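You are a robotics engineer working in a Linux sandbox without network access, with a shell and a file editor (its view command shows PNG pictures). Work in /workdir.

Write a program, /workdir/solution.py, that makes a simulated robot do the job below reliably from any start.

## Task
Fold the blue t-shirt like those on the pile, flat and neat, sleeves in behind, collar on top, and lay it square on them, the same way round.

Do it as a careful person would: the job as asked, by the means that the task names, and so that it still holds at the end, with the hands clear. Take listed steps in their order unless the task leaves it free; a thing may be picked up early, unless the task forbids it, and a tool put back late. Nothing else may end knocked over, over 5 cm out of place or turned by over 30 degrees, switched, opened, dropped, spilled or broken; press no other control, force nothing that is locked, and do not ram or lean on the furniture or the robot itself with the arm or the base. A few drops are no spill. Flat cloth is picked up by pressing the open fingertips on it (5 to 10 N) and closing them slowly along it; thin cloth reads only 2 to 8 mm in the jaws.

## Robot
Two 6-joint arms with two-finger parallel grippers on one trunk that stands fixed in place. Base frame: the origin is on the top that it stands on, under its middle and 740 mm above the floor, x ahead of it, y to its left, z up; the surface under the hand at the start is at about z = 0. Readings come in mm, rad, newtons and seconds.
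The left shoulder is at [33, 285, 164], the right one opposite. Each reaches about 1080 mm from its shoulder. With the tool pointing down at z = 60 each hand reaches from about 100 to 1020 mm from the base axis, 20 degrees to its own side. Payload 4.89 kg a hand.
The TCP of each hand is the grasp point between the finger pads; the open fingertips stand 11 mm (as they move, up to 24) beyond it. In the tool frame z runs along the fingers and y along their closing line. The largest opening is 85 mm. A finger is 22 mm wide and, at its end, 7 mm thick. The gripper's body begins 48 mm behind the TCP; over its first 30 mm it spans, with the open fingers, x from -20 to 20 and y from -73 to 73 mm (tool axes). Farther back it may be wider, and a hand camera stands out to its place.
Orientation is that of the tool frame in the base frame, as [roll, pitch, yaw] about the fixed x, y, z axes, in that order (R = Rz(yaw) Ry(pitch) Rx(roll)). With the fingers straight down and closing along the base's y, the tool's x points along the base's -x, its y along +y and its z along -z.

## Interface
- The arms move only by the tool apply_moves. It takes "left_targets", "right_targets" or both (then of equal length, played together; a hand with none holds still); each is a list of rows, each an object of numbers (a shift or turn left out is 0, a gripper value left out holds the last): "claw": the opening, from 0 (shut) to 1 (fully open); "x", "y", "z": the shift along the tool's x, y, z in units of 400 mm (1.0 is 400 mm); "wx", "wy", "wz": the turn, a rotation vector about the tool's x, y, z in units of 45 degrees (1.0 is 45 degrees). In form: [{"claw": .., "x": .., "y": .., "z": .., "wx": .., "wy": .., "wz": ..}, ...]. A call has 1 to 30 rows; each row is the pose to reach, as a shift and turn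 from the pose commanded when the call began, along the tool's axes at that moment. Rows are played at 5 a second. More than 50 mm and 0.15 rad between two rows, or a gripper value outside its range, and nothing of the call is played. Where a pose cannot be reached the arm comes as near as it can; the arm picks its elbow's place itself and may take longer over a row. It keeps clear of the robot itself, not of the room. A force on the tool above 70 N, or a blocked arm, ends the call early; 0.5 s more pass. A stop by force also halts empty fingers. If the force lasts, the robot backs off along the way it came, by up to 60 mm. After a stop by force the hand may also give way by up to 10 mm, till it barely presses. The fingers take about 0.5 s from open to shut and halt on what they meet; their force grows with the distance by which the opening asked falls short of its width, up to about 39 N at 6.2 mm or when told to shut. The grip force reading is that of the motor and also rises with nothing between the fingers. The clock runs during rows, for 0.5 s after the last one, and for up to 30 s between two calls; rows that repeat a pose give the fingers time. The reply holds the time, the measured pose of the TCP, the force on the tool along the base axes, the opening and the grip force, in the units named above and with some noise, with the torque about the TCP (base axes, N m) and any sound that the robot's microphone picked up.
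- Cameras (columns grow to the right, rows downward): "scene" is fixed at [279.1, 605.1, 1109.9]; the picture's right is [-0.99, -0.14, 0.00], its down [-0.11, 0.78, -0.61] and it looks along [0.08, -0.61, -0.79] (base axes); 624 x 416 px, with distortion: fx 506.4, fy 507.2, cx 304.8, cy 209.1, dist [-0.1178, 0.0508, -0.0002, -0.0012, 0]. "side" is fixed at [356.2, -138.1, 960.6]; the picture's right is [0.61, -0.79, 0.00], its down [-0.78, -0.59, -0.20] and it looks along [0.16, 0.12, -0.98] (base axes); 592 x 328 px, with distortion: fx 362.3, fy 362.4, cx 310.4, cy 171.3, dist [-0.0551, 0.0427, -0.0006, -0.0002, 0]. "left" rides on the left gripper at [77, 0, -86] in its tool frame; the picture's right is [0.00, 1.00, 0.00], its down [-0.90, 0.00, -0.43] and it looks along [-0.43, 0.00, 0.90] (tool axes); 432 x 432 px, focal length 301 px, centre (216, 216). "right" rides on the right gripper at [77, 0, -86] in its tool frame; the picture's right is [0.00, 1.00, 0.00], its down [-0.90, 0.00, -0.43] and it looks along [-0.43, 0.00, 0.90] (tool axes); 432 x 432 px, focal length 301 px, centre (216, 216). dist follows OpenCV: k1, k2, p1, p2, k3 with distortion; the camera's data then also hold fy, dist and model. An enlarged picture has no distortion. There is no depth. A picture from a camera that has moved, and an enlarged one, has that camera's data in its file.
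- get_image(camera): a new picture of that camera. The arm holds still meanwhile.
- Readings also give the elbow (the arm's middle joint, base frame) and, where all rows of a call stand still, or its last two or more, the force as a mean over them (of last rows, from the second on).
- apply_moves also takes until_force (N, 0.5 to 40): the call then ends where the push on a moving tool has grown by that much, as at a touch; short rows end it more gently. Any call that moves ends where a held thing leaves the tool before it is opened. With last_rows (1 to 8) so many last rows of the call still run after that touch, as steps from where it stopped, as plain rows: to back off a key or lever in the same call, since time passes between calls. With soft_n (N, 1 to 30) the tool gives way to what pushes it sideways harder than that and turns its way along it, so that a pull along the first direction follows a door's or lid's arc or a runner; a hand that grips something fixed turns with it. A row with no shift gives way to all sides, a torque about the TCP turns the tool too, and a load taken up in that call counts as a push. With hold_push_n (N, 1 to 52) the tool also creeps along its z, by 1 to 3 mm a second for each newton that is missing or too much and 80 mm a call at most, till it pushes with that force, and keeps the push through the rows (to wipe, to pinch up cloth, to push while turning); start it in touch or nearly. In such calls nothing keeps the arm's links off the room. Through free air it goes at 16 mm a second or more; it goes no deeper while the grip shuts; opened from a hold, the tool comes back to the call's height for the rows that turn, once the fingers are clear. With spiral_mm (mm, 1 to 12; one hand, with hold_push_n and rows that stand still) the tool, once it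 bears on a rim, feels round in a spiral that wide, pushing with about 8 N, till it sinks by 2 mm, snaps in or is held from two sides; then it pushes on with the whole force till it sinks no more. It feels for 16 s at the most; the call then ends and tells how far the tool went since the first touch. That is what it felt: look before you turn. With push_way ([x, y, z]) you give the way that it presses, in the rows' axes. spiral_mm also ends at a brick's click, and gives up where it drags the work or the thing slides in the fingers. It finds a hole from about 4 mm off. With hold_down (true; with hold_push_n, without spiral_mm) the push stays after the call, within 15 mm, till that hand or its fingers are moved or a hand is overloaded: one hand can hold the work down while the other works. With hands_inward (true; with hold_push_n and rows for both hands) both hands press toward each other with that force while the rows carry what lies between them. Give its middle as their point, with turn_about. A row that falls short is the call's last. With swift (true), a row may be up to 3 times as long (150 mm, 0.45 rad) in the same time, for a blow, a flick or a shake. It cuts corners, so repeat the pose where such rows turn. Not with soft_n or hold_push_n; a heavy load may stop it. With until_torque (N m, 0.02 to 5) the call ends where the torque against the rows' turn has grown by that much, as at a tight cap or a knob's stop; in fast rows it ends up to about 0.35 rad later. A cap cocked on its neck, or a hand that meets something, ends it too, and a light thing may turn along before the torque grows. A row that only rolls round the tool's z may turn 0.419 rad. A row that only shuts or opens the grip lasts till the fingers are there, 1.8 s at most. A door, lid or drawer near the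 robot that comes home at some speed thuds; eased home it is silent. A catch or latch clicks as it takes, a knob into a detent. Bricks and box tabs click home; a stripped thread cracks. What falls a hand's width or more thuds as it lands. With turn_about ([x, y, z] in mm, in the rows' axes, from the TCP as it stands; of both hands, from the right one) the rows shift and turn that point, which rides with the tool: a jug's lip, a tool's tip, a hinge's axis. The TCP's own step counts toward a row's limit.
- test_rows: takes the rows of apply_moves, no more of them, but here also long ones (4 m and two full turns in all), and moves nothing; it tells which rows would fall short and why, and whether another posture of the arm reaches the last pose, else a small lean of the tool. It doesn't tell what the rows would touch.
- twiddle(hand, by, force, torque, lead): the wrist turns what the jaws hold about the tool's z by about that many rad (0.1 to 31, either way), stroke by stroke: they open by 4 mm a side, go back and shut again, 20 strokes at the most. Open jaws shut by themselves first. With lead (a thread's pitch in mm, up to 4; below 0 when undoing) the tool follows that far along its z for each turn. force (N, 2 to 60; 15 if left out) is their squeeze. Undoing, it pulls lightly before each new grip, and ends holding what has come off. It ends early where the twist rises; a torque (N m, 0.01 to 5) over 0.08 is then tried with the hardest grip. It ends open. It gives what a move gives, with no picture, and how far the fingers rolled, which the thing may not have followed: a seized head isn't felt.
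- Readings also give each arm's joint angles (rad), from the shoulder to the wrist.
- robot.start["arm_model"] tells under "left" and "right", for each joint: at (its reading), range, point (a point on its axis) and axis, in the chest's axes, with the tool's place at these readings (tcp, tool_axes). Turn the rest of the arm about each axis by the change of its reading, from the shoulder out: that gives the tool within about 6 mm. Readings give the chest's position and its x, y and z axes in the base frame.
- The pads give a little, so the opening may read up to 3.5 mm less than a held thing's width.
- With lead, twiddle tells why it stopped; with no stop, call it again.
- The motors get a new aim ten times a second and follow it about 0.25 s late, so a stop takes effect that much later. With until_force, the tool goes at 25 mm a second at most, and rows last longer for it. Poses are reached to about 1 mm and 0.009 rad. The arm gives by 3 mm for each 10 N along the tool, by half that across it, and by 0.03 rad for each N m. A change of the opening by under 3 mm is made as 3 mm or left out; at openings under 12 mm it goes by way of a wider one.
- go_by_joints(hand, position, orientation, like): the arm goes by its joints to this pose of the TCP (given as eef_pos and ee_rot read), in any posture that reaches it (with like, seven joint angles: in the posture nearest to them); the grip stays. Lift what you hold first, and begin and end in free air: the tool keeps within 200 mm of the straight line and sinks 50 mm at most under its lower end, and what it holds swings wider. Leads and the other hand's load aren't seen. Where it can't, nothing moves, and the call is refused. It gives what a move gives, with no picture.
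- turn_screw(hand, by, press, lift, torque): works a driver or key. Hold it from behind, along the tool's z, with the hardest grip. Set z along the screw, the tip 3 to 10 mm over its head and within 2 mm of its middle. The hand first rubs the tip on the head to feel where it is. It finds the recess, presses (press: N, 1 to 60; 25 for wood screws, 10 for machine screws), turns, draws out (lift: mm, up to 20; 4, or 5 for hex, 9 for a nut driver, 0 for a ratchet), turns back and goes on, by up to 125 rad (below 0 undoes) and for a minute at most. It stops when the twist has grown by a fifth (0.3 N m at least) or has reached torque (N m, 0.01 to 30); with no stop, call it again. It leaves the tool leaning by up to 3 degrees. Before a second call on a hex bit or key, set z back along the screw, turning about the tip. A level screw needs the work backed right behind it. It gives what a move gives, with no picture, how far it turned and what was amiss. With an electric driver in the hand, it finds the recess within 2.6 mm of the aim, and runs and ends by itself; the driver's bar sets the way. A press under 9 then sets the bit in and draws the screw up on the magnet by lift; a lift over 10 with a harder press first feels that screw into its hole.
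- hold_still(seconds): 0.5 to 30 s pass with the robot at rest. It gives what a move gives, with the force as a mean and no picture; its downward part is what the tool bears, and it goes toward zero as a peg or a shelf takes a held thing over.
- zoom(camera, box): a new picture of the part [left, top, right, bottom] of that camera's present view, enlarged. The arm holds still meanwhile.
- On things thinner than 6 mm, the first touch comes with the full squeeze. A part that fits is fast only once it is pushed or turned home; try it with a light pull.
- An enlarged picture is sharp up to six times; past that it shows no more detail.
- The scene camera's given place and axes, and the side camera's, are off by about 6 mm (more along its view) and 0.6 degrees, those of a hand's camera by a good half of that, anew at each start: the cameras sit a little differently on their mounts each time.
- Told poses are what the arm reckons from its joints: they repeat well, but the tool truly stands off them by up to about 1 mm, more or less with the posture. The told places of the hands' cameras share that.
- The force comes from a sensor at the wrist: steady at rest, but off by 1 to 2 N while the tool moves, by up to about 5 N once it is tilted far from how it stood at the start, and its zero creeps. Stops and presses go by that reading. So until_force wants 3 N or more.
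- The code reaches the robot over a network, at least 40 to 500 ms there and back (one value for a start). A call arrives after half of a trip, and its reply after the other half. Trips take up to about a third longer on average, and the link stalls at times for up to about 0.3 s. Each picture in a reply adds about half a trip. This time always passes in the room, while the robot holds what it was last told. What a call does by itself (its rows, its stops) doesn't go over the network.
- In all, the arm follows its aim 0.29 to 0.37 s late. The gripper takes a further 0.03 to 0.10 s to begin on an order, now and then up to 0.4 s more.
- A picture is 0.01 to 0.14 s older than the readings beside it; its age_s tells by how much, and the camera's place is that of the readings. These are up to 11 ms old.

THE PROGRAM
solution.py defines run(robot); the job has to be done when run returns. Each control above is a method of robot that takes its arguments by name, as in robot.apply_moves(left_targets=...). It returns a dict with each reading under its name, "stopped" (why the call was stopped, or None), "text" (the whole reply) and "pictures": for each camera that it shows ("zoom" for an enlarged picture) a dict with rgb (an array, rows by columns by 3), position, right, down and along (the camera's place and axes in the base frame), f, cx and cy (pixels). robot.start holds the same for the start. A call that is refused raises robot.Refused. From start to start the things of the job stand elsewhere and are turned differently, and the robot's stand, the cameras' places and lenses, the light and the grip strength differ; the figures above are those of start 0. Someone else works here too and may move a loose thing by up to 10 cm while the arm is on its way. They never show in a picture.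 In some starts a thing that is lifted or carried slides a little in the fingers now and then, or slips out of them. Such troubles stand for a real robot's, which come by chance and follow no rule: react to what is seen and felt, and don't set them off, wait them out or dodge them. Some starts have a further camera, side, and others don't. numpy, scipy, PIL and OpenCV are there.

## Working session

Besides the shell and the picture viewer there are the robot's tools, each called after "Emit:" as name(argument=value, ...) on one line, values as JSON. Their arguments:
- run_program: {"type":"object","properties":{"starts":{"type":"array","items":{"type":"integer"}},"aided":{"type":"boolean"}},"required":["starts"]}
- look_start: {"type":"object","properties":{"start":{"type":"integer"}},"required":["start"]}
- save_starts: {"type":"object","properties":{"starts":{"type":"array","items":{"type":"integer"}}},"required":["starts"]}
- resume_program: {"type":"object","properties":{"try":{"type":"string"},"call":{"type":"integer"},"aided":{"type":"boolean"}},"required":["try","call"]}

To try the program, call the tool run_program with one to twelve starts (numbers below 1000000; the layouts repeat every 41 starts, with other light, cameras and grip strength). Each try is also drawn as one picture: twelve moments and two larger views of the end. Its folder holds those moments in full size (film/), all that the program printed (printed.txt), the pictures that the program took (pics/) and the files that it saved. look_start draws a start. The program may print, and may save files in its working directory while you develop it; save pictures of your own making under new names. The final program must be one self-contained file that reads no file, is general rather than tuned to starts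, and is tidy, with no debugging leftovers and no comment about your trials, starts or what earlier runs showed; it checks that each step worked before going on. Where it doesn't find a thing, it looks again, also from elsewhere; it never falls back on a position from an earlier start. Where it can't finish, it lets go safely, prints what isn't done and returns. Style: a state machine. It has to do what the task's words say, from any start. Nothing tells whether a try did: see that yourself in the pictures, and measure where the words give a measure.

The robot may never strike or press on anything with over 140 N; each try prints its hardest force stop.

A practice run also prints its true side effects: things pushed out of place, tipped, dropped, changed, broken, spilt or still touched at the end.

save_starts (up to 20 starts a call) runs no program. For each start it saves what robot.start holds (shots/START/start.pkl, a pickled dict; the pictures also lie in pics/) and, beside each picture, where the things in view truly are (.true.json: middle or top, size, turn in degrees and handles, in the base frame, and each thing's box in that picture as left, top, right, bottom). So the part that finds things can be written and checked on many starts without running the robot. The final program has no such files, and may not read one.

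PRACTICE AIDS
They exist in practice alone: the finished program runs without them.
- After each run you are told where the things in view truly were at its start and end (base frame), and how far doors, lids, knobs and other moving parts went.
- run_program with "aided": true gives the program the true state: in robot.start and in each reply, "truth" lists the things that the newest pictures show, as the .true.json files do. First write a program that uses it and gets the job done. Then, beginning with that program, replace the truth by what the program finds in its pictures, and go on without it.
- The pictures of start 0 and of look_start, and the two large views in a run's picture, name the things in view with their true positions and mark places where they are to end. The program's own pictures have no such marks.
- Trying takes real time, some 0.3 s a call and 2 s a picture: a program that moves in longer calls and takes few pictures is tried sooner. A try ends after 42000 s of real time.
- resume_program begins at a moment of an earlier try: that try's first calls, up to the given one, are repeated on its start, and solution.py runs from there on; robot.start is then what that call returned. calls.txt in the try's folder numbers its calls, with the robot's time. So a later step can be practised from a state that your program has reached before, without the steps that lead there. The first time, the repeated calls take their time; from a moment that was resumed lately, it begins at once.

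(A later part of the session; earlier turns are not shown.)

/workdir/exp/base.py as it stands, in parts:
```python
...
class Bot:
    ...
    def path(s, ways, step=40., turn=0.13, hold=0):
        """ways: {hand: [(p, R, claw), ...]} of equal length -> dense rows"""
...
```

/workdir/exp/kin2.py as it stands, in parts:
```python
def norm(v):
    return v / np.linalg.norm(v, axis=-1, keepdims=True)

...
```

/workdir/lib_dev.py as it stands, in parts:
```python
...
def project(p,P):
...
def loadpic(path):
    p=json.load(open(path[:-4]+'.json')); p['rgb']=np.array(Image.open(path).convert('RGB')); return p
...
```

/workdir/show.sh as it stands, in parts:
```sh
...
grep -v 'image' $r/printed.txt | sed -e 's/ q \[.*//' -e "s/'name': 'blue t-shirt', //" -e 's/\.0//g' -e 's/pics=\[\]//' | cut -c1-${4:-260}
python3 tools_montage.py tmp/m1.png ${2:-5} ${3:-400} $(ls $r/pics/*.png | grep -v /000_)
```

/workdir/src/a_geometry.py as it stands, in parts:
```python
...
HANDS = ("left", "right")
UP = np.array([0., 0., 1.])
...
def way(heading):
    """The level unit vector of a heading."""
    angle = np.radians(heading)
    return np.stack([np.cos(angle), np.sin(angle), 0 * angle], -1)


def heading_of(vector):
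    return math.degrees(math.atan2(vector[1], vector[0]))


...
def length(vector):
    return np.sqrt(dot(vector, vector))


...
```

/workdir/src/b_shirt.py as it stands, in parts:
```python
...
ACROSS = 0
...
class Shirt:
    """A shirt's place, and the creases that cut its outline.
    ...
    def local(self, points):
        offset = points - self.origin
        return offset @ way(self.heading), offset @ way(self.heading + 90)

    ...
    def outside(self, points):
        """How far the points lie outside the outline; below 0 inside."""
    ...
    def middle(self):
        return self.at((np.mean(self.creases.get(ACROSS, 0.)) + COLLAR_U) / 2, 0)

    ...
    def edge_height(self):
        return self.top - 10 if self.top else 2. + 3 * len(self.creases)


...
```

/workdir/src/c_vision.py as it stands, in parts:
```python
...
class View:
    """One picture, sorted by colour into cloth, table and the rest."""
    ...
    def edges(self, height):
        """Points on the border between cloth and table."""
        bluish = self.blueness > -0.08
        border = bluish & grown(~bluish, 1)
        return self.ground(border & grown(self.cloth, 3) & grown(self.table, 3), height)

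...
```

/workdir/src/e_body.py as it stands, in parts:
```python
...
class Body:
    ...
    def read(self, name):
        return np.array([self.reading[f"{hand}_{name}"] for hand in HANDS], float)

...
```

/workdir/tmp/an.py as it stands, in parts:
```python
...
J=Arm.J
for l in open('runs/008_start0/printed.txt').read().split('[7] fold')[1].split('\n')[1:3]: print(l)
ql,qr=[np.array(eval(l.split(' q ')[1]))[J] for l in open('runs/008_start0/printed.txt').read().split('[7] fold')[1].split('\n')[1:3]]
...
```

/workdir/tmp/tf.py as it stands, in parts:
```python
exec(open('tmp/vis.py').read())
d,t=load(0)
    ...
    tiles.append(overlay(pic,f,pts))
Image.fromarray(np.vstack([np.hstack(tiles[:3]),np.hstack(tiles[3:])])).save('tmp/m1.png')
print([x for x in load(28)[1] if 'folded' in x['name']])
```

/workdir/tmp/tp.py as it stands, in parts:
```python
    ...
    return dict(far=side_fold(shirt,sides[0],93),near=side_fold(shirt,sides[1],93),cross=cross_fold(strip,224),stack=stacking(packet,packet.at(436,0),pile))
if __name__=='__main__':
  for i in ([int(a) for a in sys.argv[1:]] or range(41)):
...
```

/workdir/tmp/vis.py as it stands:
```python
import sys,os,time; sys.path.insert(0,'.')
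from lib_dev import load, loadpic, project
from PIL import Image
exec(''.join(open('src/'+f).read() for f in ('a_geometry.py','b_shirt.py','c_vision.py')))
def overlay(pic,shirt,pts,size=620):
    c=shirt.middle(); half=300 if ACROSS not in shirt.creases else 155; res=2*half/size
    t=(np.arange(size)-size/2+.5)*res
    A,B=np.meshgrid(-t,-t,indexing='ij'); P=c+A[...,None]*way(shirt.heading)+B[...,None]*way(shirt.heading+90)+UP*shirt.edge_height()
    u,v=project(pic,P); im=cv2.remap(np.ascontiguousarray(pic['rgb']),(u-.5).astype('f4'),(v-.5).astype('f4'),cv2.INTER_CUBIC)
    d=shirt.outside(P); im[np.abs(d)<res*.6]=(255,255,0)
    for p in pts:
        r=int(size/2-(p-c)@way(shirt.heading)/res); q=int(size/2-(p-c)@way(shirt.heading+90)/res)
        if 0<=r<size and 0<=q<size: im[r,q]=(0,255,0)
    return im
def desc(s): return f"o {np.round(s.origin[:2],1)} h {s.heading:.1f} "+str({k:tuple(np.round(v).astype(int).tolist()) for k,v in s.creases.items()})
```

View /workdir/runs/018_start1/film.png

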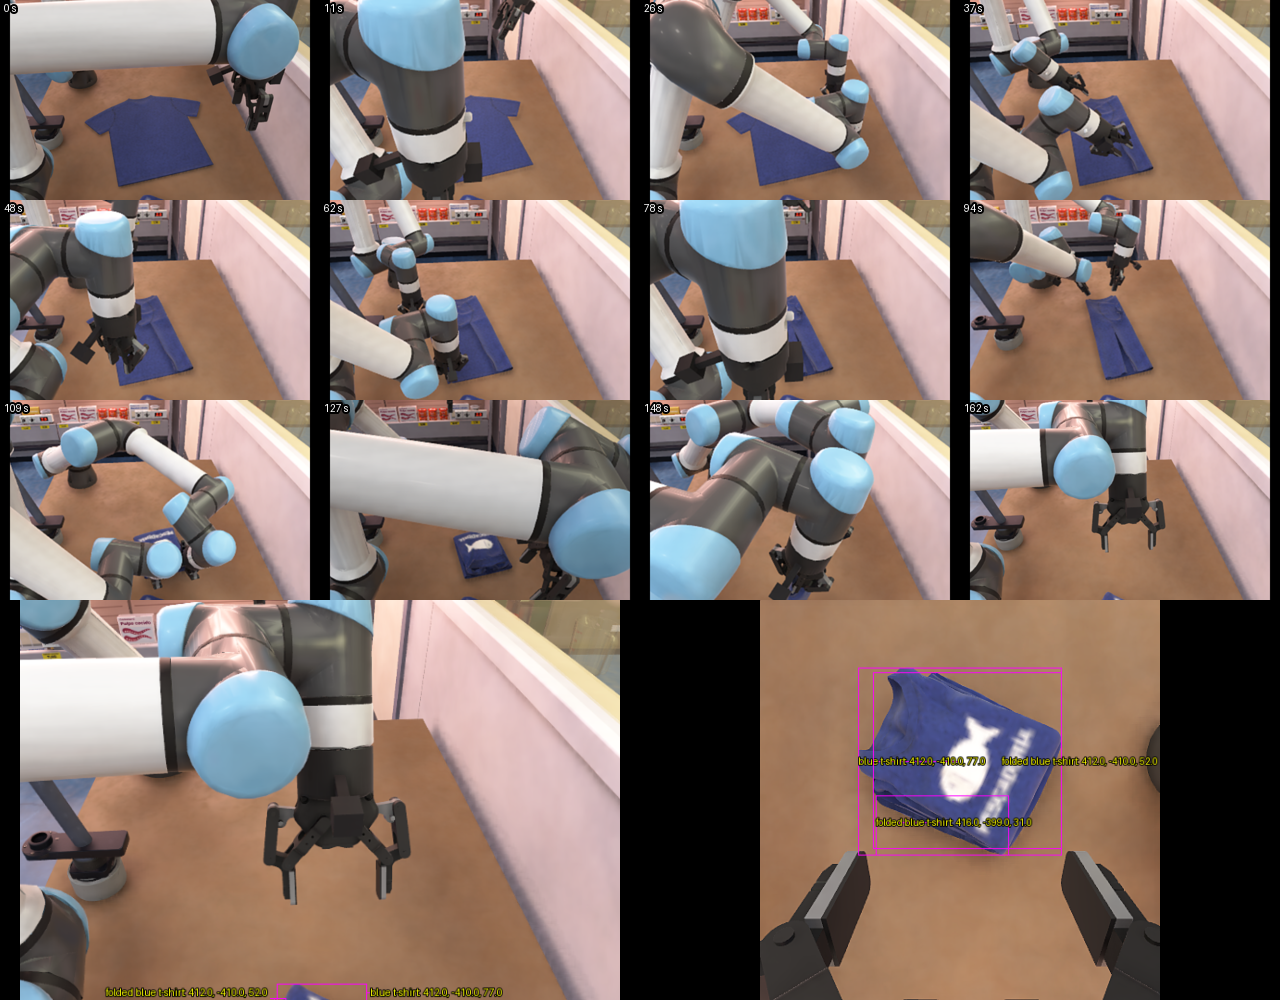

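```bash
cd /workdir && cat > tmp/stages.py <<'E'
"""stages.py run_glob...: top views of the inspections and the end, one row a try"""
import sys,glob,re,json
ARGS=sys.argv[1:]
exec(open('tmp/vis.py').read())
def pictures(run):
    files=[f for f in sorted(glob.glob(run+'/pics/*.png')) if '/000_' not in f]
    txt=open(run+'/printed.txt').read().splitlines()
    out=[];k=0;state=None;last=None
    for l in txt:
        if l.startswith('== '): state=l[3:]
        if re.match(r'\s+\[\d+\] look',l):
            if k<len(files): out.append([state,files[k],None]); k+=1
        m=re.match(r'\s+(shirt|pile) o \[(.*?)\] h (\S+) (\{.*?\})',l)
        if m and out:
            top=float(l.split('top ')[1]) if 'top ' in l else 0.
            out[-1][2]=Shirt(np.append(np.array(m[2].split(),float),0),float(m[3]),eval(m[4]),top)
    return out
def ortho(pic,c,heading,half,z,size):
    res=2*half/size; t=(np.arange(size)-size/2+.5)*res
    A,B=np.meshgrid(-t,-t,indexing='ij'); P=c*[1,1,0]+A[...,None]*way(heading)+B[...,None]*way(heading+90)+UP*z
    u,v=project(pic,P); im=cv2.remap(np.ascontiguousarray(pic['rgb']),(u-.5).astype('f4'),(v-.5).astype('f4'),cv2.INTER_CUBIC)
    return (255*(im/255.)**.75).astype(np.uint8),P,res
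if __name__=='__main__':
    rows=[];S=440
    for run in sorted(r for a in ARGS for r in glob.glob('runs/'+a)):
        L=pictures(run); tiles=[]
        pile=[s for st,f,s in L if s is not None and s.top][-1]
        for st,f,s in L:
            if st=='inspect' and s is not None and s.creases:
                im,P,res=ortho(loadpic(f),s.middle(),s.heading,150 if ACROSS in s.creases else 260,s.edge_height(),S)
            elif st=='verify':
                s=pile; im,P,res=ortho(loadpic(f),s.middle(),s.heading,150,78,S)
            else: continue
            im[(np.abs(s.outside(P))<res*.5)&((np.indices((S,S)).sum(0)//4)%2==0)]=(255,255,0)
            cv2.putText(im,run[5:]+' '+f.split('/')[-1][:3],(4,14),0,.45,(255,255,255),1); tiles.append(im)
        tiles=tiles[-4:]; rows.append(np.hstack(tiles+[np.zeros((S,S,3),np.uint8)]*(4-len(tiles))))
    Image.fromarray(np.vstack(rows)).save('tmp/m1.png')
E
python3 tmp/stages.py '018*'; grep -A14 '== fold_side' runs/018_start1/printed.txt | cut -c1-200 | head -40;  grep -A16 '== fold_across' runs/018_start1/printed.txt | cut -c1-200
```

```text
== fold_side
   plan cost 0 margin 35 senses [1 1]
  [12] t=16.3 w=17 n=14  L[604 183  72   0   0  11] R[ 582 -135   73    0    0   11] err [-0.9  0.3  0.6][ 1.7 -0.5  1.7] open [33.9 34.4] Fz [0.4 0.5]
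  [13] look left w=17
  [14] look right w=18
   close-up 994 [-37.2   5.7   6.2   9.5  14. ]
  [15] t=18.0 w=22 n=4  L[604 182   6   0   0  11] R[ 581 -134    6    0    0   11] err [-0.9  0.3 -0.5][ 0.3  0.  -0.6] open [33.9 34.4] Fz [0.4 0.6]
  [16] t=19.2 w=41 n=3 P L[605 182   2   0   0  11] R[ 581 -134    2    0    0   11] err [ 1.  -0.3 -4.5][ 0.   0.  -4.4] open [34.4 34.4] Fz [6.4 5. ]
  [17] t=26.1 w=196 n=7 P L[592 179   3   0   0  11] R[ 567 -136    3    0    0   11] err [ 0.2 -0.5 -0.1][ 0.1  0.5 -0.3] open [3.1 5.3] Fz [8.  6.5]
  [18] t=27.1 w=226 n=2  L[579 178  35   0  -4  10] R[ 559 -139   12    0   -4   11] err [-1.2  0.9 -3.5][-1.3 -0.8 -3.7] open [2.8 4.8] Fz [-0.7  0.1]
  [19] t=30.4 w=329 n=13  L[347 131  49   0 -33  11] R[ 481 -153   25    0  -34   11] err [ 1.  -1.1  0.2][ 0.9  0.4 -0.4] open [2.5 4.8] Fz [-1.1  1. ]
  [20] t=31.4 w=359 n=2  L[337 131  14   0 -38  11] R[ 477 -154   14    0  -38   10] err [-0.3  0.4 -0.1][-0.1  0.2 -0. ] open [2.5 4.8] Fz [-0.1  1. ]
  [21] t=33.9 w=400 n=6  L[351 133  22   0 -38  11] R[ 490 -152   22    0  -38   11] err [ 0.2 -0.6 -0.7][-0.  -0.6 -0.1] open [36.4 36.7] Fz [-1.8  0.5]
  [22] t=35.5 w=411 n=5  L[293 123  29   0 -38  11] R[ 433 -162   29    0  -38   11] err [-0.3  0.1 -0.1][0.3 0.4 0.1] open [36.4 36.7] Fz [-1.2  1. ]
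  [23] t=36.6 w=412 n=2  L[293 123  99   1 -38  10] R[ 432 -163  100    0  -38   11] err [-0.1  0.   0.3][-0.7 -0.6  1. ] open [36.4 36.7] Fz [-2.1  0.7]
--
== fold_side
   plan cost 0 margin 35 senses [1 1]
  [26] t=47.7 w=422 n=22  L[276  25 260  13   0  95] R[ 313 -336  260    0    0  140] err [ 0.4  0.2 -0.2][ 1.  -0.3  0. ] open [34.4 34.4] Fz [0.6 0.7]
  [27] t=52.8 w=426 n=22  L[ 158   92   71    0    0 -169] R[ 296 -193   70    0    0 -169] err [ 0.3 -0.8 -0.6][-0.8 -0.1 -1.1] open [34.4 34.4] Fz [0.2 0.8]
  [28] look left w=426
  [29] look right w=427
   close-up 1112 [-3.9 -1.5  4.7 11.8 16.5]
  [30] t=54.3 w=431 n=3  L[ 158   93    7    0    0 -169] R[ 298 -193    7    0    0 -169] err [0.3 0.8 0.6][ 0.6 -0.3  0.4] open [34.4 34.4] Fz [0.5 0.7]
  [31] t=55.5 w=443 n=3 P L[ 158   93    2    0    0 -169] R[ 298 -192    2    0    0 -169] err [ 0.   0.  -5.2][ 0.1  0.2 -4.5] open [34.4 34.4] Fz [3.3 1.5]
  [32] t=62.4 w=578 n=7 P L[ 172   96    3    0    0 -169] R[ 312 -189    2    0    0 -169] err [-0.2 -0.6 -0.6][ 0.2  0.1 -1.4] open [4.5 4.8] Fz [7.5 7. ]
  [33] t=63.4 w=593 n=2  L[ 182   97   37    0   -4 -169] R[ 316 -189   13    0   -4 -169] err [-0.4  0.1 -1.2][-0.4 -0.3 -2.3] open [4.5 4.5] Fz [-0.1 -0.1]
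  [34] t=66.7 w=646 n=13  L[ 418  141   53    0  -34 -169] R[ 397 -173   25    0  -34 -169] err [ 0.3 -1.2 -1.1][-0.9  0.2 -0.6] open [3.9 4.5] Fz [1.8 1.1]
  [35] t=67.7 w=666 n=2  L[ 426  144   20    0  -38 -169] R[ 402 -172   14    0  -38 -170] err [-0.1  0.1  0.4][ 1.3  0.3 -0. ] open [3.9 4.5] Fz [2.  1.3]
  [36] t=70.2 w=707 n=6  L[ 413  141   29    0  -38 -169] R[ 387 -175   22    0  -38 -169] err [ 0.2 -0.1  0.4][0.1 0.1 0.1] open [36.4 36.7] Fz [1.8 0.6]
  [37] t=71.8 w=725 n=5  L[ 470  153   35   -1  -38 -169] R[ 444 -164   29    0  -38 -169] err [-0.1  0.3  0.1][-0.3 -0.1  0.2] open [36.4 36.7] Fz [1.4 1. ]
== fold_across
   plan cost 58 margin 10 senses [-1  1]
  [41] t=84.3 w=744 n=20  L[411 150 303  12   0  94] R[ 321 -254  283   -7    0   95] err [0.4 0.4 0.4][-0.3 -0.6 -0.2] open [34.4 33.6] Fz [1.  0.9]
  [42] t=88.9 w=748 n=20  L[413 184 197  -2   0   7] R[313 -28 198 -16   0 100] err [ 0.5 -0.5 -0.5][0.3 0.2 1. ] open [34.4 33.6] Fz [0.6 1.1]
  [43] t=93.6 w=751 n=20  L[413 220  72 -15   0 -80] R[304 198  72 -23   0 104] err [-0.3  0.3  0.2][1.2 0.4 0.1] open [34.4 33.6] Fz [0.8 1. ]
  [44] look left w=752
  [45] look right w=752
   close-up 1241 [-10.3  -5.4   3.7  10.8  24.4]
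  [46] t=95.1 w=761 n=3  L[412 220   7 -10   0 -79] R[303 198   7 -16   0 103] err [-0.5  0.1  0.3][-0.5  0.3  0.2] open [34.4 33.6] Fz [0.9 2.5]
  [47] t=96.3 w=785 n=3 P L[412 220   5 -10   0 -79] R[303 198   6 -16   0 103] err [ 0.1 -0.1 -2. ][ 0.6  0.1 -0.7] open [34.4 33.6] Fz [3.9 5.9]
  [48] t=103.2 w=896 n=7 P L[415 205   5 -10   0 -80] R[307 185   7 -16   0 103] err [-0.5 -0.2 -0.9][ 1.2  0.7 -0.8] open [4.5 5.6] Fz [6.3 6.2]
  [49] t=104.2 w=915 n=2  L[417 195  42  -8   2 -79] R[308 172  41 -12  -6 102] err [-0.6 -0.1 -1.5][-0.6 -1.1 -2.2] open [4.5 5.6] Fz [0.3 0.3]
  [50] t=108.3 w=983 n=17  L[ 488 -144   62   -2   31  -78] R[ 377 -166   62   -2  -32  101] err [ 1.   0.3 -0.1][-0.6  0.2 -0.2] open [3.9 4.8] Fz [1.1 0.7]
  [51] t=109.3 w=998 n=2  L[ 489 -152   22   -2   33  -78] R[ 380 -174   22   -1  -33  102] err [ 0.1  0.1 -0.3][0.4 0.2 0.3] open [3.9 4.8] Fz [1.5 1.8]
  [52] t=112.0 w=1027 n=6  L[ 486 -138   29   -2   33  -78] R[ 376 -160   29   -1  -33  102] err [-0.1  0.4 -0.4][-0.2  0.1 -0.6] open [36.7 36.7] Fz [1.2 0.4]
  [53] t=113.6 w=1050 n=5  L[ 498 -196   37   -1   31  -79] R[ 388 -218   37   -2  -33  102] err [0.4 0.1 0.6][-0.1  0.1  0.4] open [36.7 36.7] Fz [1.5 0.5]
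  [54] t=114.7 w=1062 n=2  L[ 498 -193  106    2   29  -79] R[ 387 -219  107   -3  -34  102] err [ 0.1 -0.6 -0.2][-0.3 -0.5  0.2] open [36.7 36.7] Fz [0.6 0.1]
```

View /workdir/tmp/m1.png

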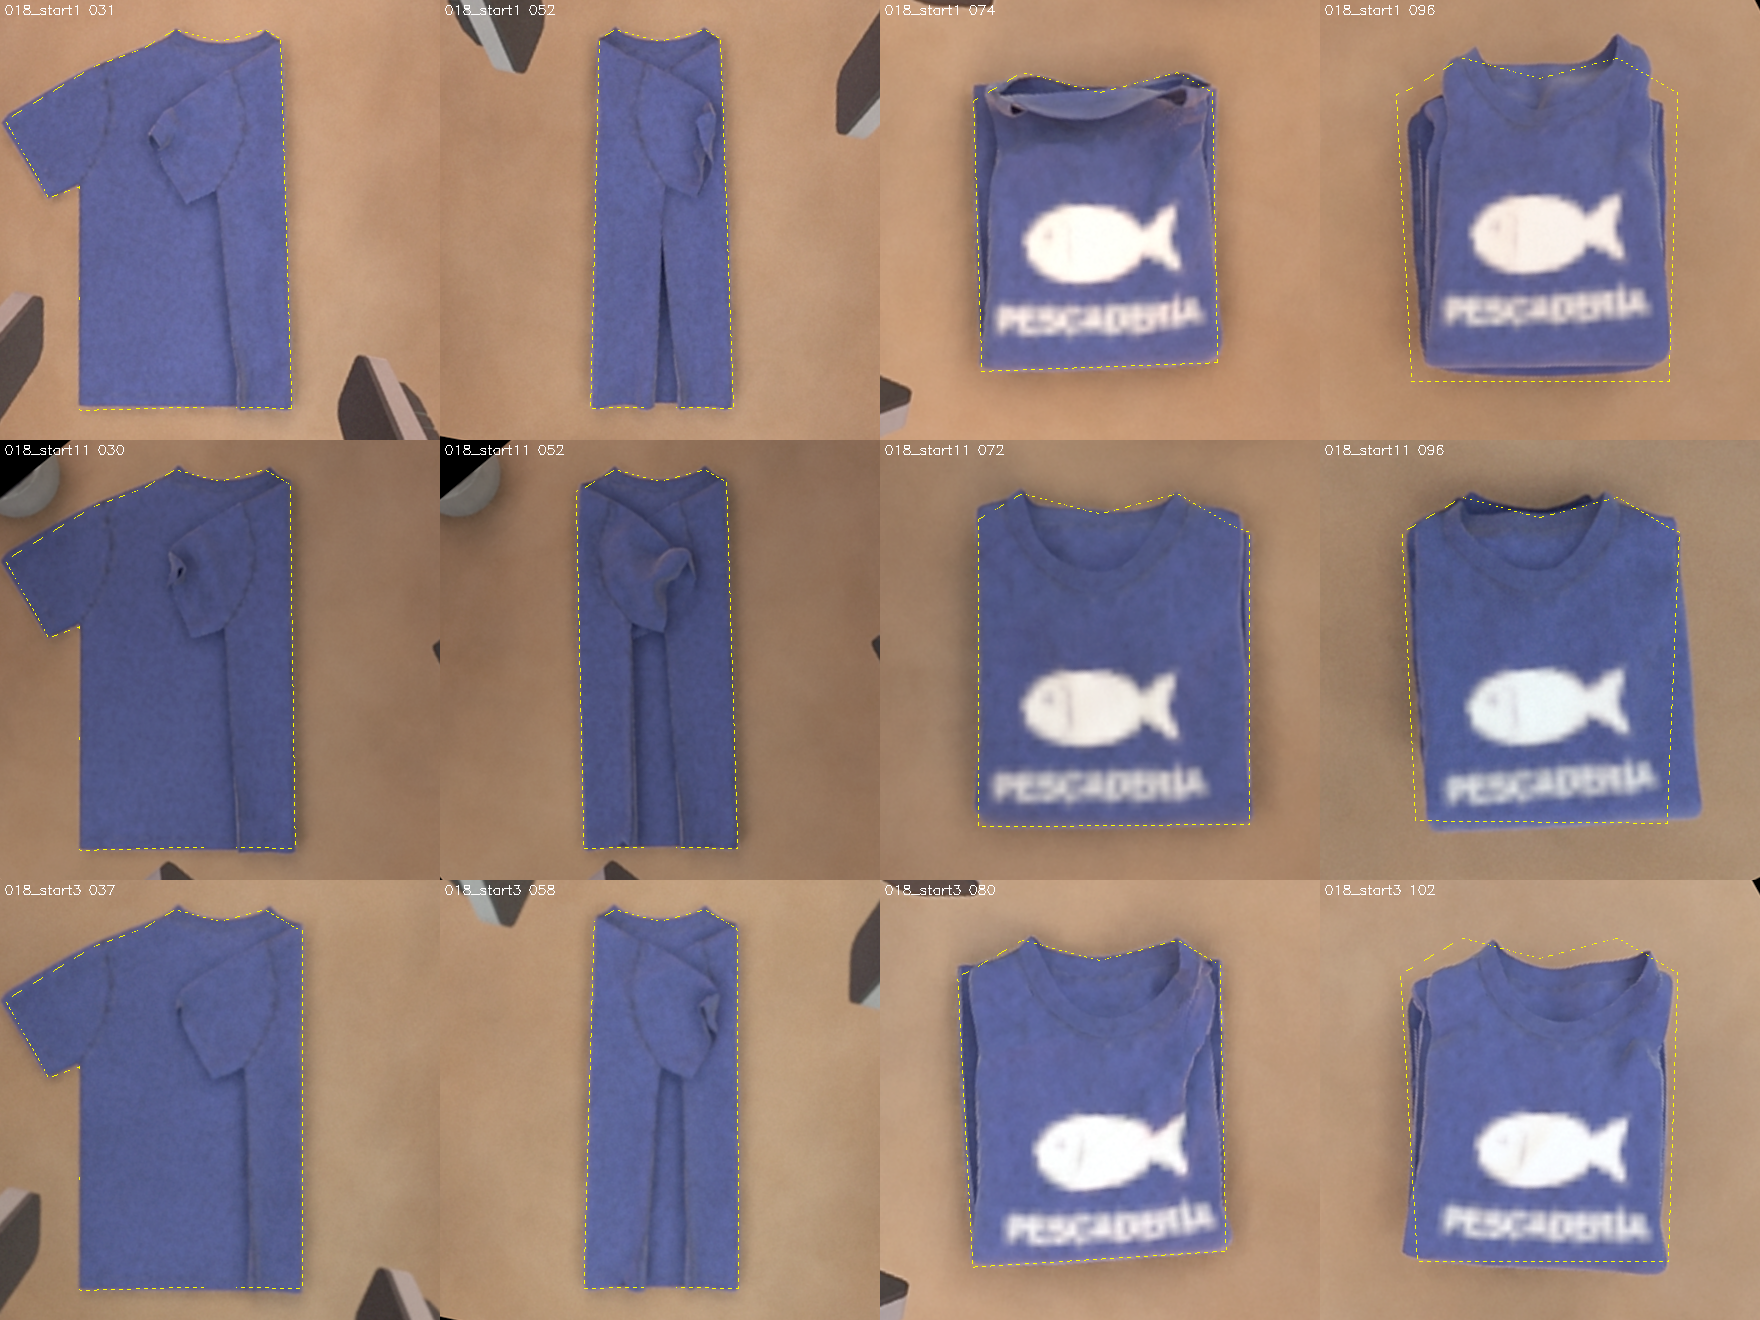

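```bash
cd /workdir && cat runs/018_start3/pics/012_left.json | tr -d ' \n' | cut -c1-700; echo; cat > tmp/cal.py <<'E'
import sys; sys.argv=['x']; __name__='x'
exec(open('tmp/stages.py').read())
def truth_shirt(run):
    l=[l for l in open(run+'/printed.txt') if "TRUTH {" in l][0]; t=eval(l.split('TRUTH')[1]); c=np.array(t['corners'],float); n=np.array(t['neck'],float)
    order=np.argsort(-length(c-n)); hem=c[order[:2]].mean(0)
    return Shirt(hem*[1,1,0],heading_of(n-hem),{})
for run in ('runs/018_start1','runs/018_start3','runs/018_start11'):
    S=truth_shirt(run); L=pictures(run); files=[]
    for st,f,s in L:
        if s is not None and s.creases and not s.top: break
        files.append(f)
    files=files[:-1]
    for hand in HANDS:
        data=[]
        for f in files:
            if hand not in f: continue
            pic=loadpic(f); v=View(pic); P=v.edges(3.); P=P[np.abs(S.outside(P))<25]
            if len(P)<50: continue
            A=np.array([pic['right'],pic['down'],pic['along']]); q=(P-v.position)@A.T; data.append((f[-13:],v.position,A,q[:,:2]/q[:,2:]))
        def res(c,d):
            _,pos,A,sl=d; r2=(sl**2).sum(1,keepdims=True)
            rays=np.hstack([sl*(1+c[6]+c[7]*r2),np.ones((len(sl),1))])@Rotation.from_rotvec(c[3:6],degrees=True).as_matrix().T@A; p=pos+c[:3]@A
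            return S.outside(p+rays*(3-p[2])/rays[:,2:])-c[8]*p[2]/300
        for mask in ([0]*9,[1]*6+[0,0,0],[1]*6+[0,0,1],[1]*9):
            mask=np.array(mask,float)
            r=least_squares(lambda c:np.concatenate([res(c*mask,d) for d in data]+[c*1e-2]),np.zeros(9),loss='cauchy',f_scale=2,x_scale=[1,1,1,.1,.1,.1,.003,.003,1])
            print(run[-7:],hand,np.round(r.x*mask,3).tolist(),[(d[0][:3],int(d[1][2]),round(float(np.sqrt((res(r.x*mask,d)**2).mean())),1)) for d in data])
E
python3 tmp/cal.py
```

```text
{"position":[436.6,50.5,520.2],"right":[0.0082,1.0,0.0021],"down":[1.0,-0.0082,-0.0031],"along":[-0.0031,0.0021,-1.0],"f":301.0,"cx":216.0,"cy":216.0,"age_s":0.1}

_start1 left [0.0, 0.0, 0.0, 0.0, 0.0, 0.0, 0.0, 0.0, 0.0] [('/00', 552, 4.7), ('/01', 521, 4.1), ('/01', 182, 9.1)]
_start1 left [-13.92, 1.538, -0.22, -0.098, 0.966, 0.391, 0.0, 0.0, 0.0] [('/00', 552, 3.9), ('/01', 521, 3.2), ('/01', 182, 7.4)]
_start1 left [-14.742, 0.933, 6.969, -0.146, 1.008, 0.466, 0.0, 0.0, -1.713] [('/00', 552, 3.8), ('/01', 521, 3.5), ('/01', 182, 6.9)]
_start1 left [-16.232, 1.645, -1.956, -0.091, 1.147, 0.24, -0.029, 0.049, -1.827] [('/00', 552, 3.5), ('/01', 521, 3.9), ('/01', 182, 7.2)]
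_start1 right [0.0, 0.0, 0.0, 0.0, 0.0, 0.0, 0.0, 0.0, 0.0] [('003', 552, 4.5), ('007', 400, 4.5), ('009', 400, 3.6)]
_start1 right [-1.429, -4.284, -4.934, 0.016, -0.273, 0.046, 0.0, 0.0, 0.0] [('003', 552, 2.4), ('007', 400, 1.2), ('009', 400, 1.3)]
_start1 right [-0.973, -6.136, -0.481, -0.107, 0.041, 0.199, 0.0, 0.0, -1.286] [('003', 552, 2.6), ('007', 400, 1.1), ('009', 400, 1.2)]
_start1 right [-7.945, -4.5, -14.826, -0.004, 0.812, 0.08, -0.023, -0.034, -1.274] [('003', 552, 2.2), ('007', 400, 1.0), ('009', 400, 1.0)]
_start3 left [0.0, 0.0, 0.0, 0.0, 0.0, 0.0, 0.0, 0.0, 0.0] [('/00', 552, 6.1), ('/01', 520, 6.8), ('/01', 181, 8.7), ('/01', 520, 7.5), ('/02', 181, 8.3)]
_start3 left [-14.254, -2.792, 9.672, -0.082, 0.753, -0.207, 0.0, 0.0, 0.0] [('/00', 552, 3.5), ('/01', 520, 3.3), ('/01', 181, 1.6), ('/01', 520, 2.9), ('/02', 181, 1.8)]
_start3 left [-14.907, -3.04, 17.122, -0.063, 0.8, -0.287, 0.0, 0.0, -1.978] [('/00', 552, 3.4), ('/01', 520, 3.6), ('/01', 181, 1.5), ('/01', 520, 3.0), ('/02', 181, 1.4)]
_start3 left [-15.707, -2.931, 13.123, -0.074, 0.878, -0.393, -0.018, 0.027, -2.478] [('/00', 552, 3.3), ('/01', 520, 3.9), ('/01', 181, 1.3), ('/01', 520, 3.4), ('/02', 181, 1.2)]
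_start3 right [0.0, 0.0, 0.0, 0.0, 0.0, 0.0, 0.0, 0.0, 0.0] [('003', 552, 3.6), ('007', 400, 3.9), ('010', 400, 3.3), ('016', 181, 5.8)]
_start3 right [-3.459, -6.418, -3.239, -0.091, 0.241, 0.51, 0.0, 0.0, 0.0] [('003', 552, 2.2), ('007', 400, 1.2), ('010', 400, 1.4), ('016', 181, 1.0)]
_start3 right [-3.752, -6.338, -2.499, -0.074, 0.332, 0.523, 0.0, 0.0, -0.197] [('003', 552, 2.3), ('007', 400, 1.2), ('010', 400, 1.4), ('016', 181, 0.9)]
_start3 right [-7.294, -7.992, -16.288, -0.229, 0.993, 0.552, -0.03, -0.026, -1.241] [('003', 552, 2.1), ('007', 400, 1.0), ('010', 400, 1.1), ('016', 181, 0.7)]
start11 left [0.0, 0.0, 0.0, 0.0, 0.0, 0.0, 0.0, 0.0, 0.0] [('/00', 542, 4.2), ('/01', 518, 4.9), ('/01', 181, 6.1)]
start11 left [-11.378, -2.098, 7.656, -0.069, 1.279, 0.52, 0.0, 0.0, 0.0] [('/00', 542, 3.2), ('/01', 518, 3.1), ('/01', 181, 2.8)]
start11 left [-11.418, -2.19, 6.373, -0.108, 1.313, 0.482, 0.0, 0.0, 0.306] [('/00', 542, 3.2), ('/01', 518, 3.1), ('/01', 181, 2.8)]
start11 left [-9.757, -3.567, 15.148, -0.284, 1.178, 0.319, 0.016, 0.015, 0.332] [('/00', 542, 3.0), ('/01', 518, 3.1), ('/01', 181, 3.1)]
start11 right [0.0, 0.0, 0.0, 0.0, 0.0, 0.0, 0.0, 0.0, 0.0] [('003', 552, 6.9), ('007', 399, 5.6), ('010', 401, 5.7)]
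start11 right [1.213, -4.274, 1.374, -0.094, 0.555, 0.604, 0.0, 0.0, 0.0] [('003', 552, 2.6), ('007', 399, 1.4), ('010', 401, 1.2)]
start11 right [-2.407, -2.109, 0.015, 0.067, 0.781, 0.669, -0.0, 0.0, 0.9] [('003', 552, 2.2), ('007', 399, 1.4), ('010', 401, 1.2)]
start11 right [-17.696, -5.928, -21.565, 0.17, 2.914, 1.198, -0.061, -0.034, -1.346] [('003', 552, 2.0), ('007', 399, 1.0), ('010', 401, 1.2)]
```

```bash
cd /workdir && cat > tmp/flat.py <<'E'
import sys; sys.argv=['x']; __name__='x'
exec(open('tmp/cal.py').read().split('for run in')[0])
T=[]
for run,fs in (('runs/018_start1',['012_left','014_left','003_right']),('runs/018_start3',['012_left','015_left','016_right'])):
    S=truth_shirt(run)
    for f in fs:
        f=f'{run}/pics/{f}.png'
        if not os.path.exists(f): print(sorted(os.listdir(run+'/pics'))); continue
        im,P,res=ortho(loadpic(f),S.middle(),S.heading,300,3,640); im[np.abs(S.outside(P))<res*.5]=(255,255,0); T.append(im)
while len(T)<6: T.append(T[0]*0)
Image.fromarray(np.vstack([np.hstack(T[:3]),np.hstack(T[3:])])).save('tmp/m1.png')
E
python3 tmp/flat.py
```

```text
(no output)
```

View /workdir/tmp/m1.png

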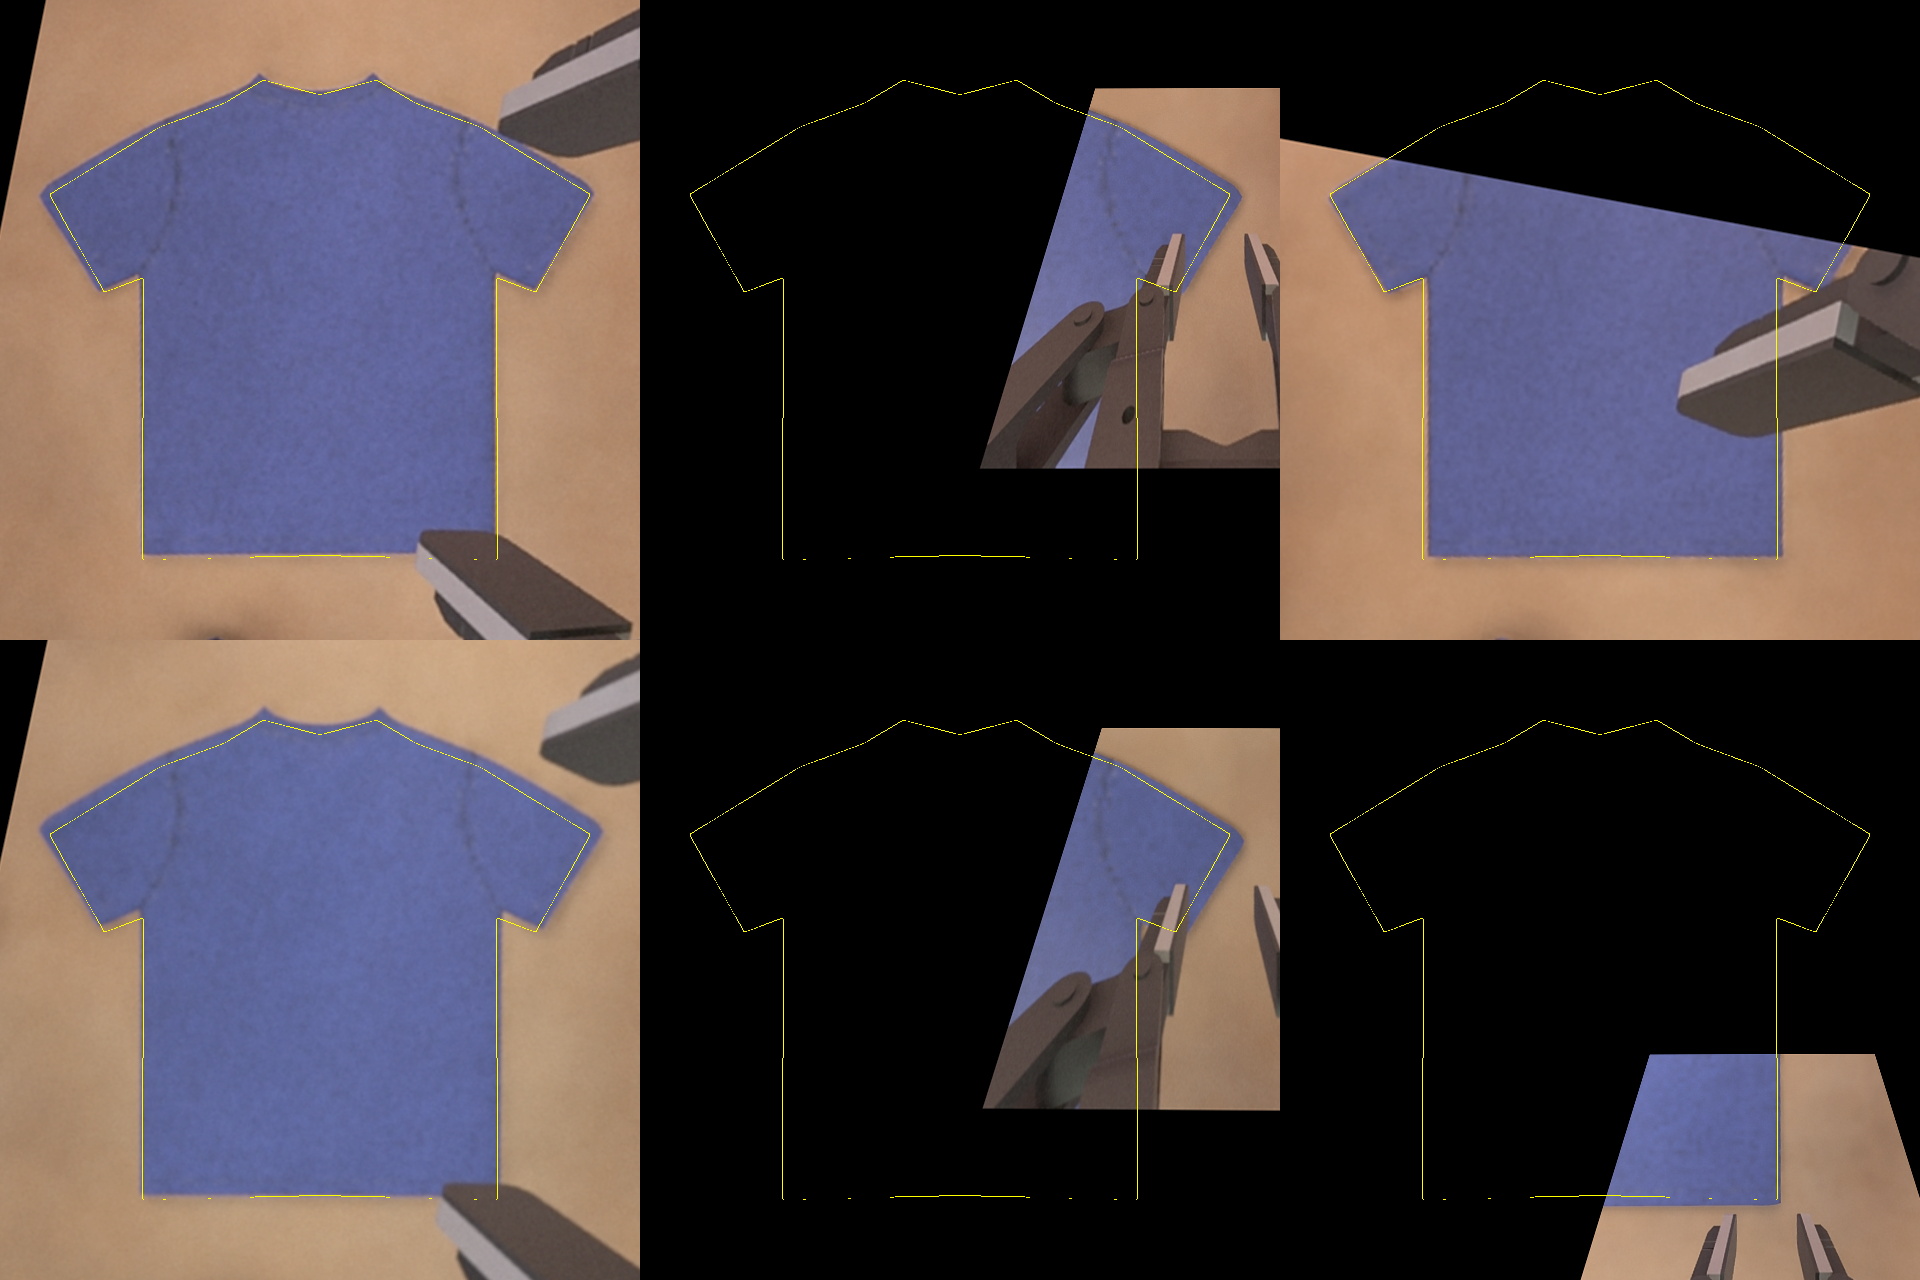

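```bash
cd /workdir && cat > tmp/pat.py <<'E'
import sys; sys.argv=['x']; __name__='x'
exec(open('tmp/cal.py').read().split('for run in')[0])
P0=np.array([(1,0),(1,166),(268,166),(251,206),(340,260),(349,253),(385,195),(408,150),(425,105),(437,72),(452,54),(441,35),(436,0)],float)
def sdf(P,uv):
    q=np.column_stack([uv[0],np.abs(uv[1])]); a=P[:-1]; d=P[1:]-a
    t=np.clip(((q[:,None]-a)*d).sum(-1)/(d*d).sum(-1),0,1); r=q[:,None]-a-t[...,None]*d; D=np.linalg.norm(r,axis=-1); k=D.argmin(1); i=np.arange(len(q))
    return D[i,k]*np.sign(d[k,0]*r[i,k,1]-d[k,1]*r[i,k,0])
data=[]
for ri,run in enumerate(('runs/018_start1','runs/018_start3','runs/018_start11')):
    S=truth_shirt(run); L=pictures(run); files=[]
    for st,f,s in L:
        if s is not None and s.creases and not s.top: break
        files.append(f)
    for hi,hand in enumerate(HANDS):
        for f in files+glob.glob(run+'/pics/000_*.png'):
            if hand not in f: continue
            pic=loadpic(f); v=View(pic); P=v.edges(3.); P=P[np.abs(S.outside(P))<18][::2]
            if len(P)<30: continue
            A=np.array([pic['right'],pic['down'],pic['along']]); q=(P-v.position)@A.T; data.append((ri*2+hi,S,f,v.position,A,q[:,:2]/q[:,2:]))
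def res(x,d):
    k,S,f,pos,A,sl=d; c=x[6*k:6*k+6]; P=P0+x[37:].reshape(-1,2); P[[0,-1],1]=0
    rays=np.hstack([sl,np.ones((len(sl),1))])@Rotation.from_rotvec(c[3:6],degrees=True).as_matrix().T@A; p=pos+c[:3]@A
    return sdf(P,S.local(p+rays*(3-p[2])/rays[:,2:]))-x[36]*p[2]/300
sig=np.concatenate([np.tile([3,3,3,.3,.3,.3],6),[1],np.full(P0.size,5.)])
r=least_squares(lambda x:np.concatenate([res(x,d) for d in data]+[x/sig*4]),np.zeros(len(sig)),loss='soft_l1',f_scale=2,x_scale=sig)
np.set_printoptions(suppress=True,precision=2)
print(r.x[:36].reshape(6,6),r.x[36]); print(np.round(P0+r.x[37:].reshape(-1,2),1).tolist())
print([(d[2].split('/')[1][9:]+'/'+d[2].split('/')[-1][:5],int(d[3][2]),round(float(np.sqrt((res(r.x,d)**2).mean())),1)) for d in data])
E
python3 tmp/pat.py
```

```text
[[-4.21  3.55 -0.96 -0.02 -0.07  0.22]
 [-4.27 -1.7  -2.18  0.25 -0.07  0.01]
 [-4.66 -0.63  8.44 -0.03 -0.24 -0.28]
 [-3.58 -3.17 -1.89  0.12  0.1   0.28]
 [-1.94  0.14  6.29  0.01  0.29  0.27]
 [-1.18 -0.43  3.65  0.2   0.74  0.6 ]] -0.6846462023659217
[[-1.5, 0.0], [-1.7, 166.2], [262.2, 166.5], [245.6, 204.7], [335.7, 261.0], [347.5, 252.3], [383.3, 192.7], [404.2, 153.2], [423.3, 104.5], [438.2, 67.4], [450.1, 53.7], [438.6, 33.4], [433.8, 0.0]]
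[('1/002_l', 552, 0.8), ('1/012_l', 521, 0.6), ('1/014_l', 182, 4.6), ('1/000_l', 387, 0.5), ('1/003_r', 552, 0.7), ('1/007_r', 400, 0.5), ('1/009_r', 400, 0.4), ('1/016_r', 183, 0.3), ('1/000_r', 428, 0.6), ('3/002_l', 552, 0.7), ('3/012_l', 520, 0.5), ('3/015_l', 181, 0.3), ('3/018_l', 520, 0.6), ('3/021_l', 181, 0.3), ('3/000_l', 353, 0.4), ('3/003_r', 552, 0.6), ('3/007_r', 400, 0.5), ('3/010_r', 400, 0.5), ('3/016_r', 181, 0.3), ('3/022_r', 181, 0.3), ('3/000_r', 426, 0.5), ('11/002_l', 542, 0.6), ('11/012_l', 518, 0.5), ('11/015_l', 181, 0.2), ('11/000_l', 421, 0.6), ('11/003_r', 552, 0.7), ('11/007_r', 399, 0.4), ('11/010_r', 401, 0.4), ('11/016_r', 179, 0.3)]
```

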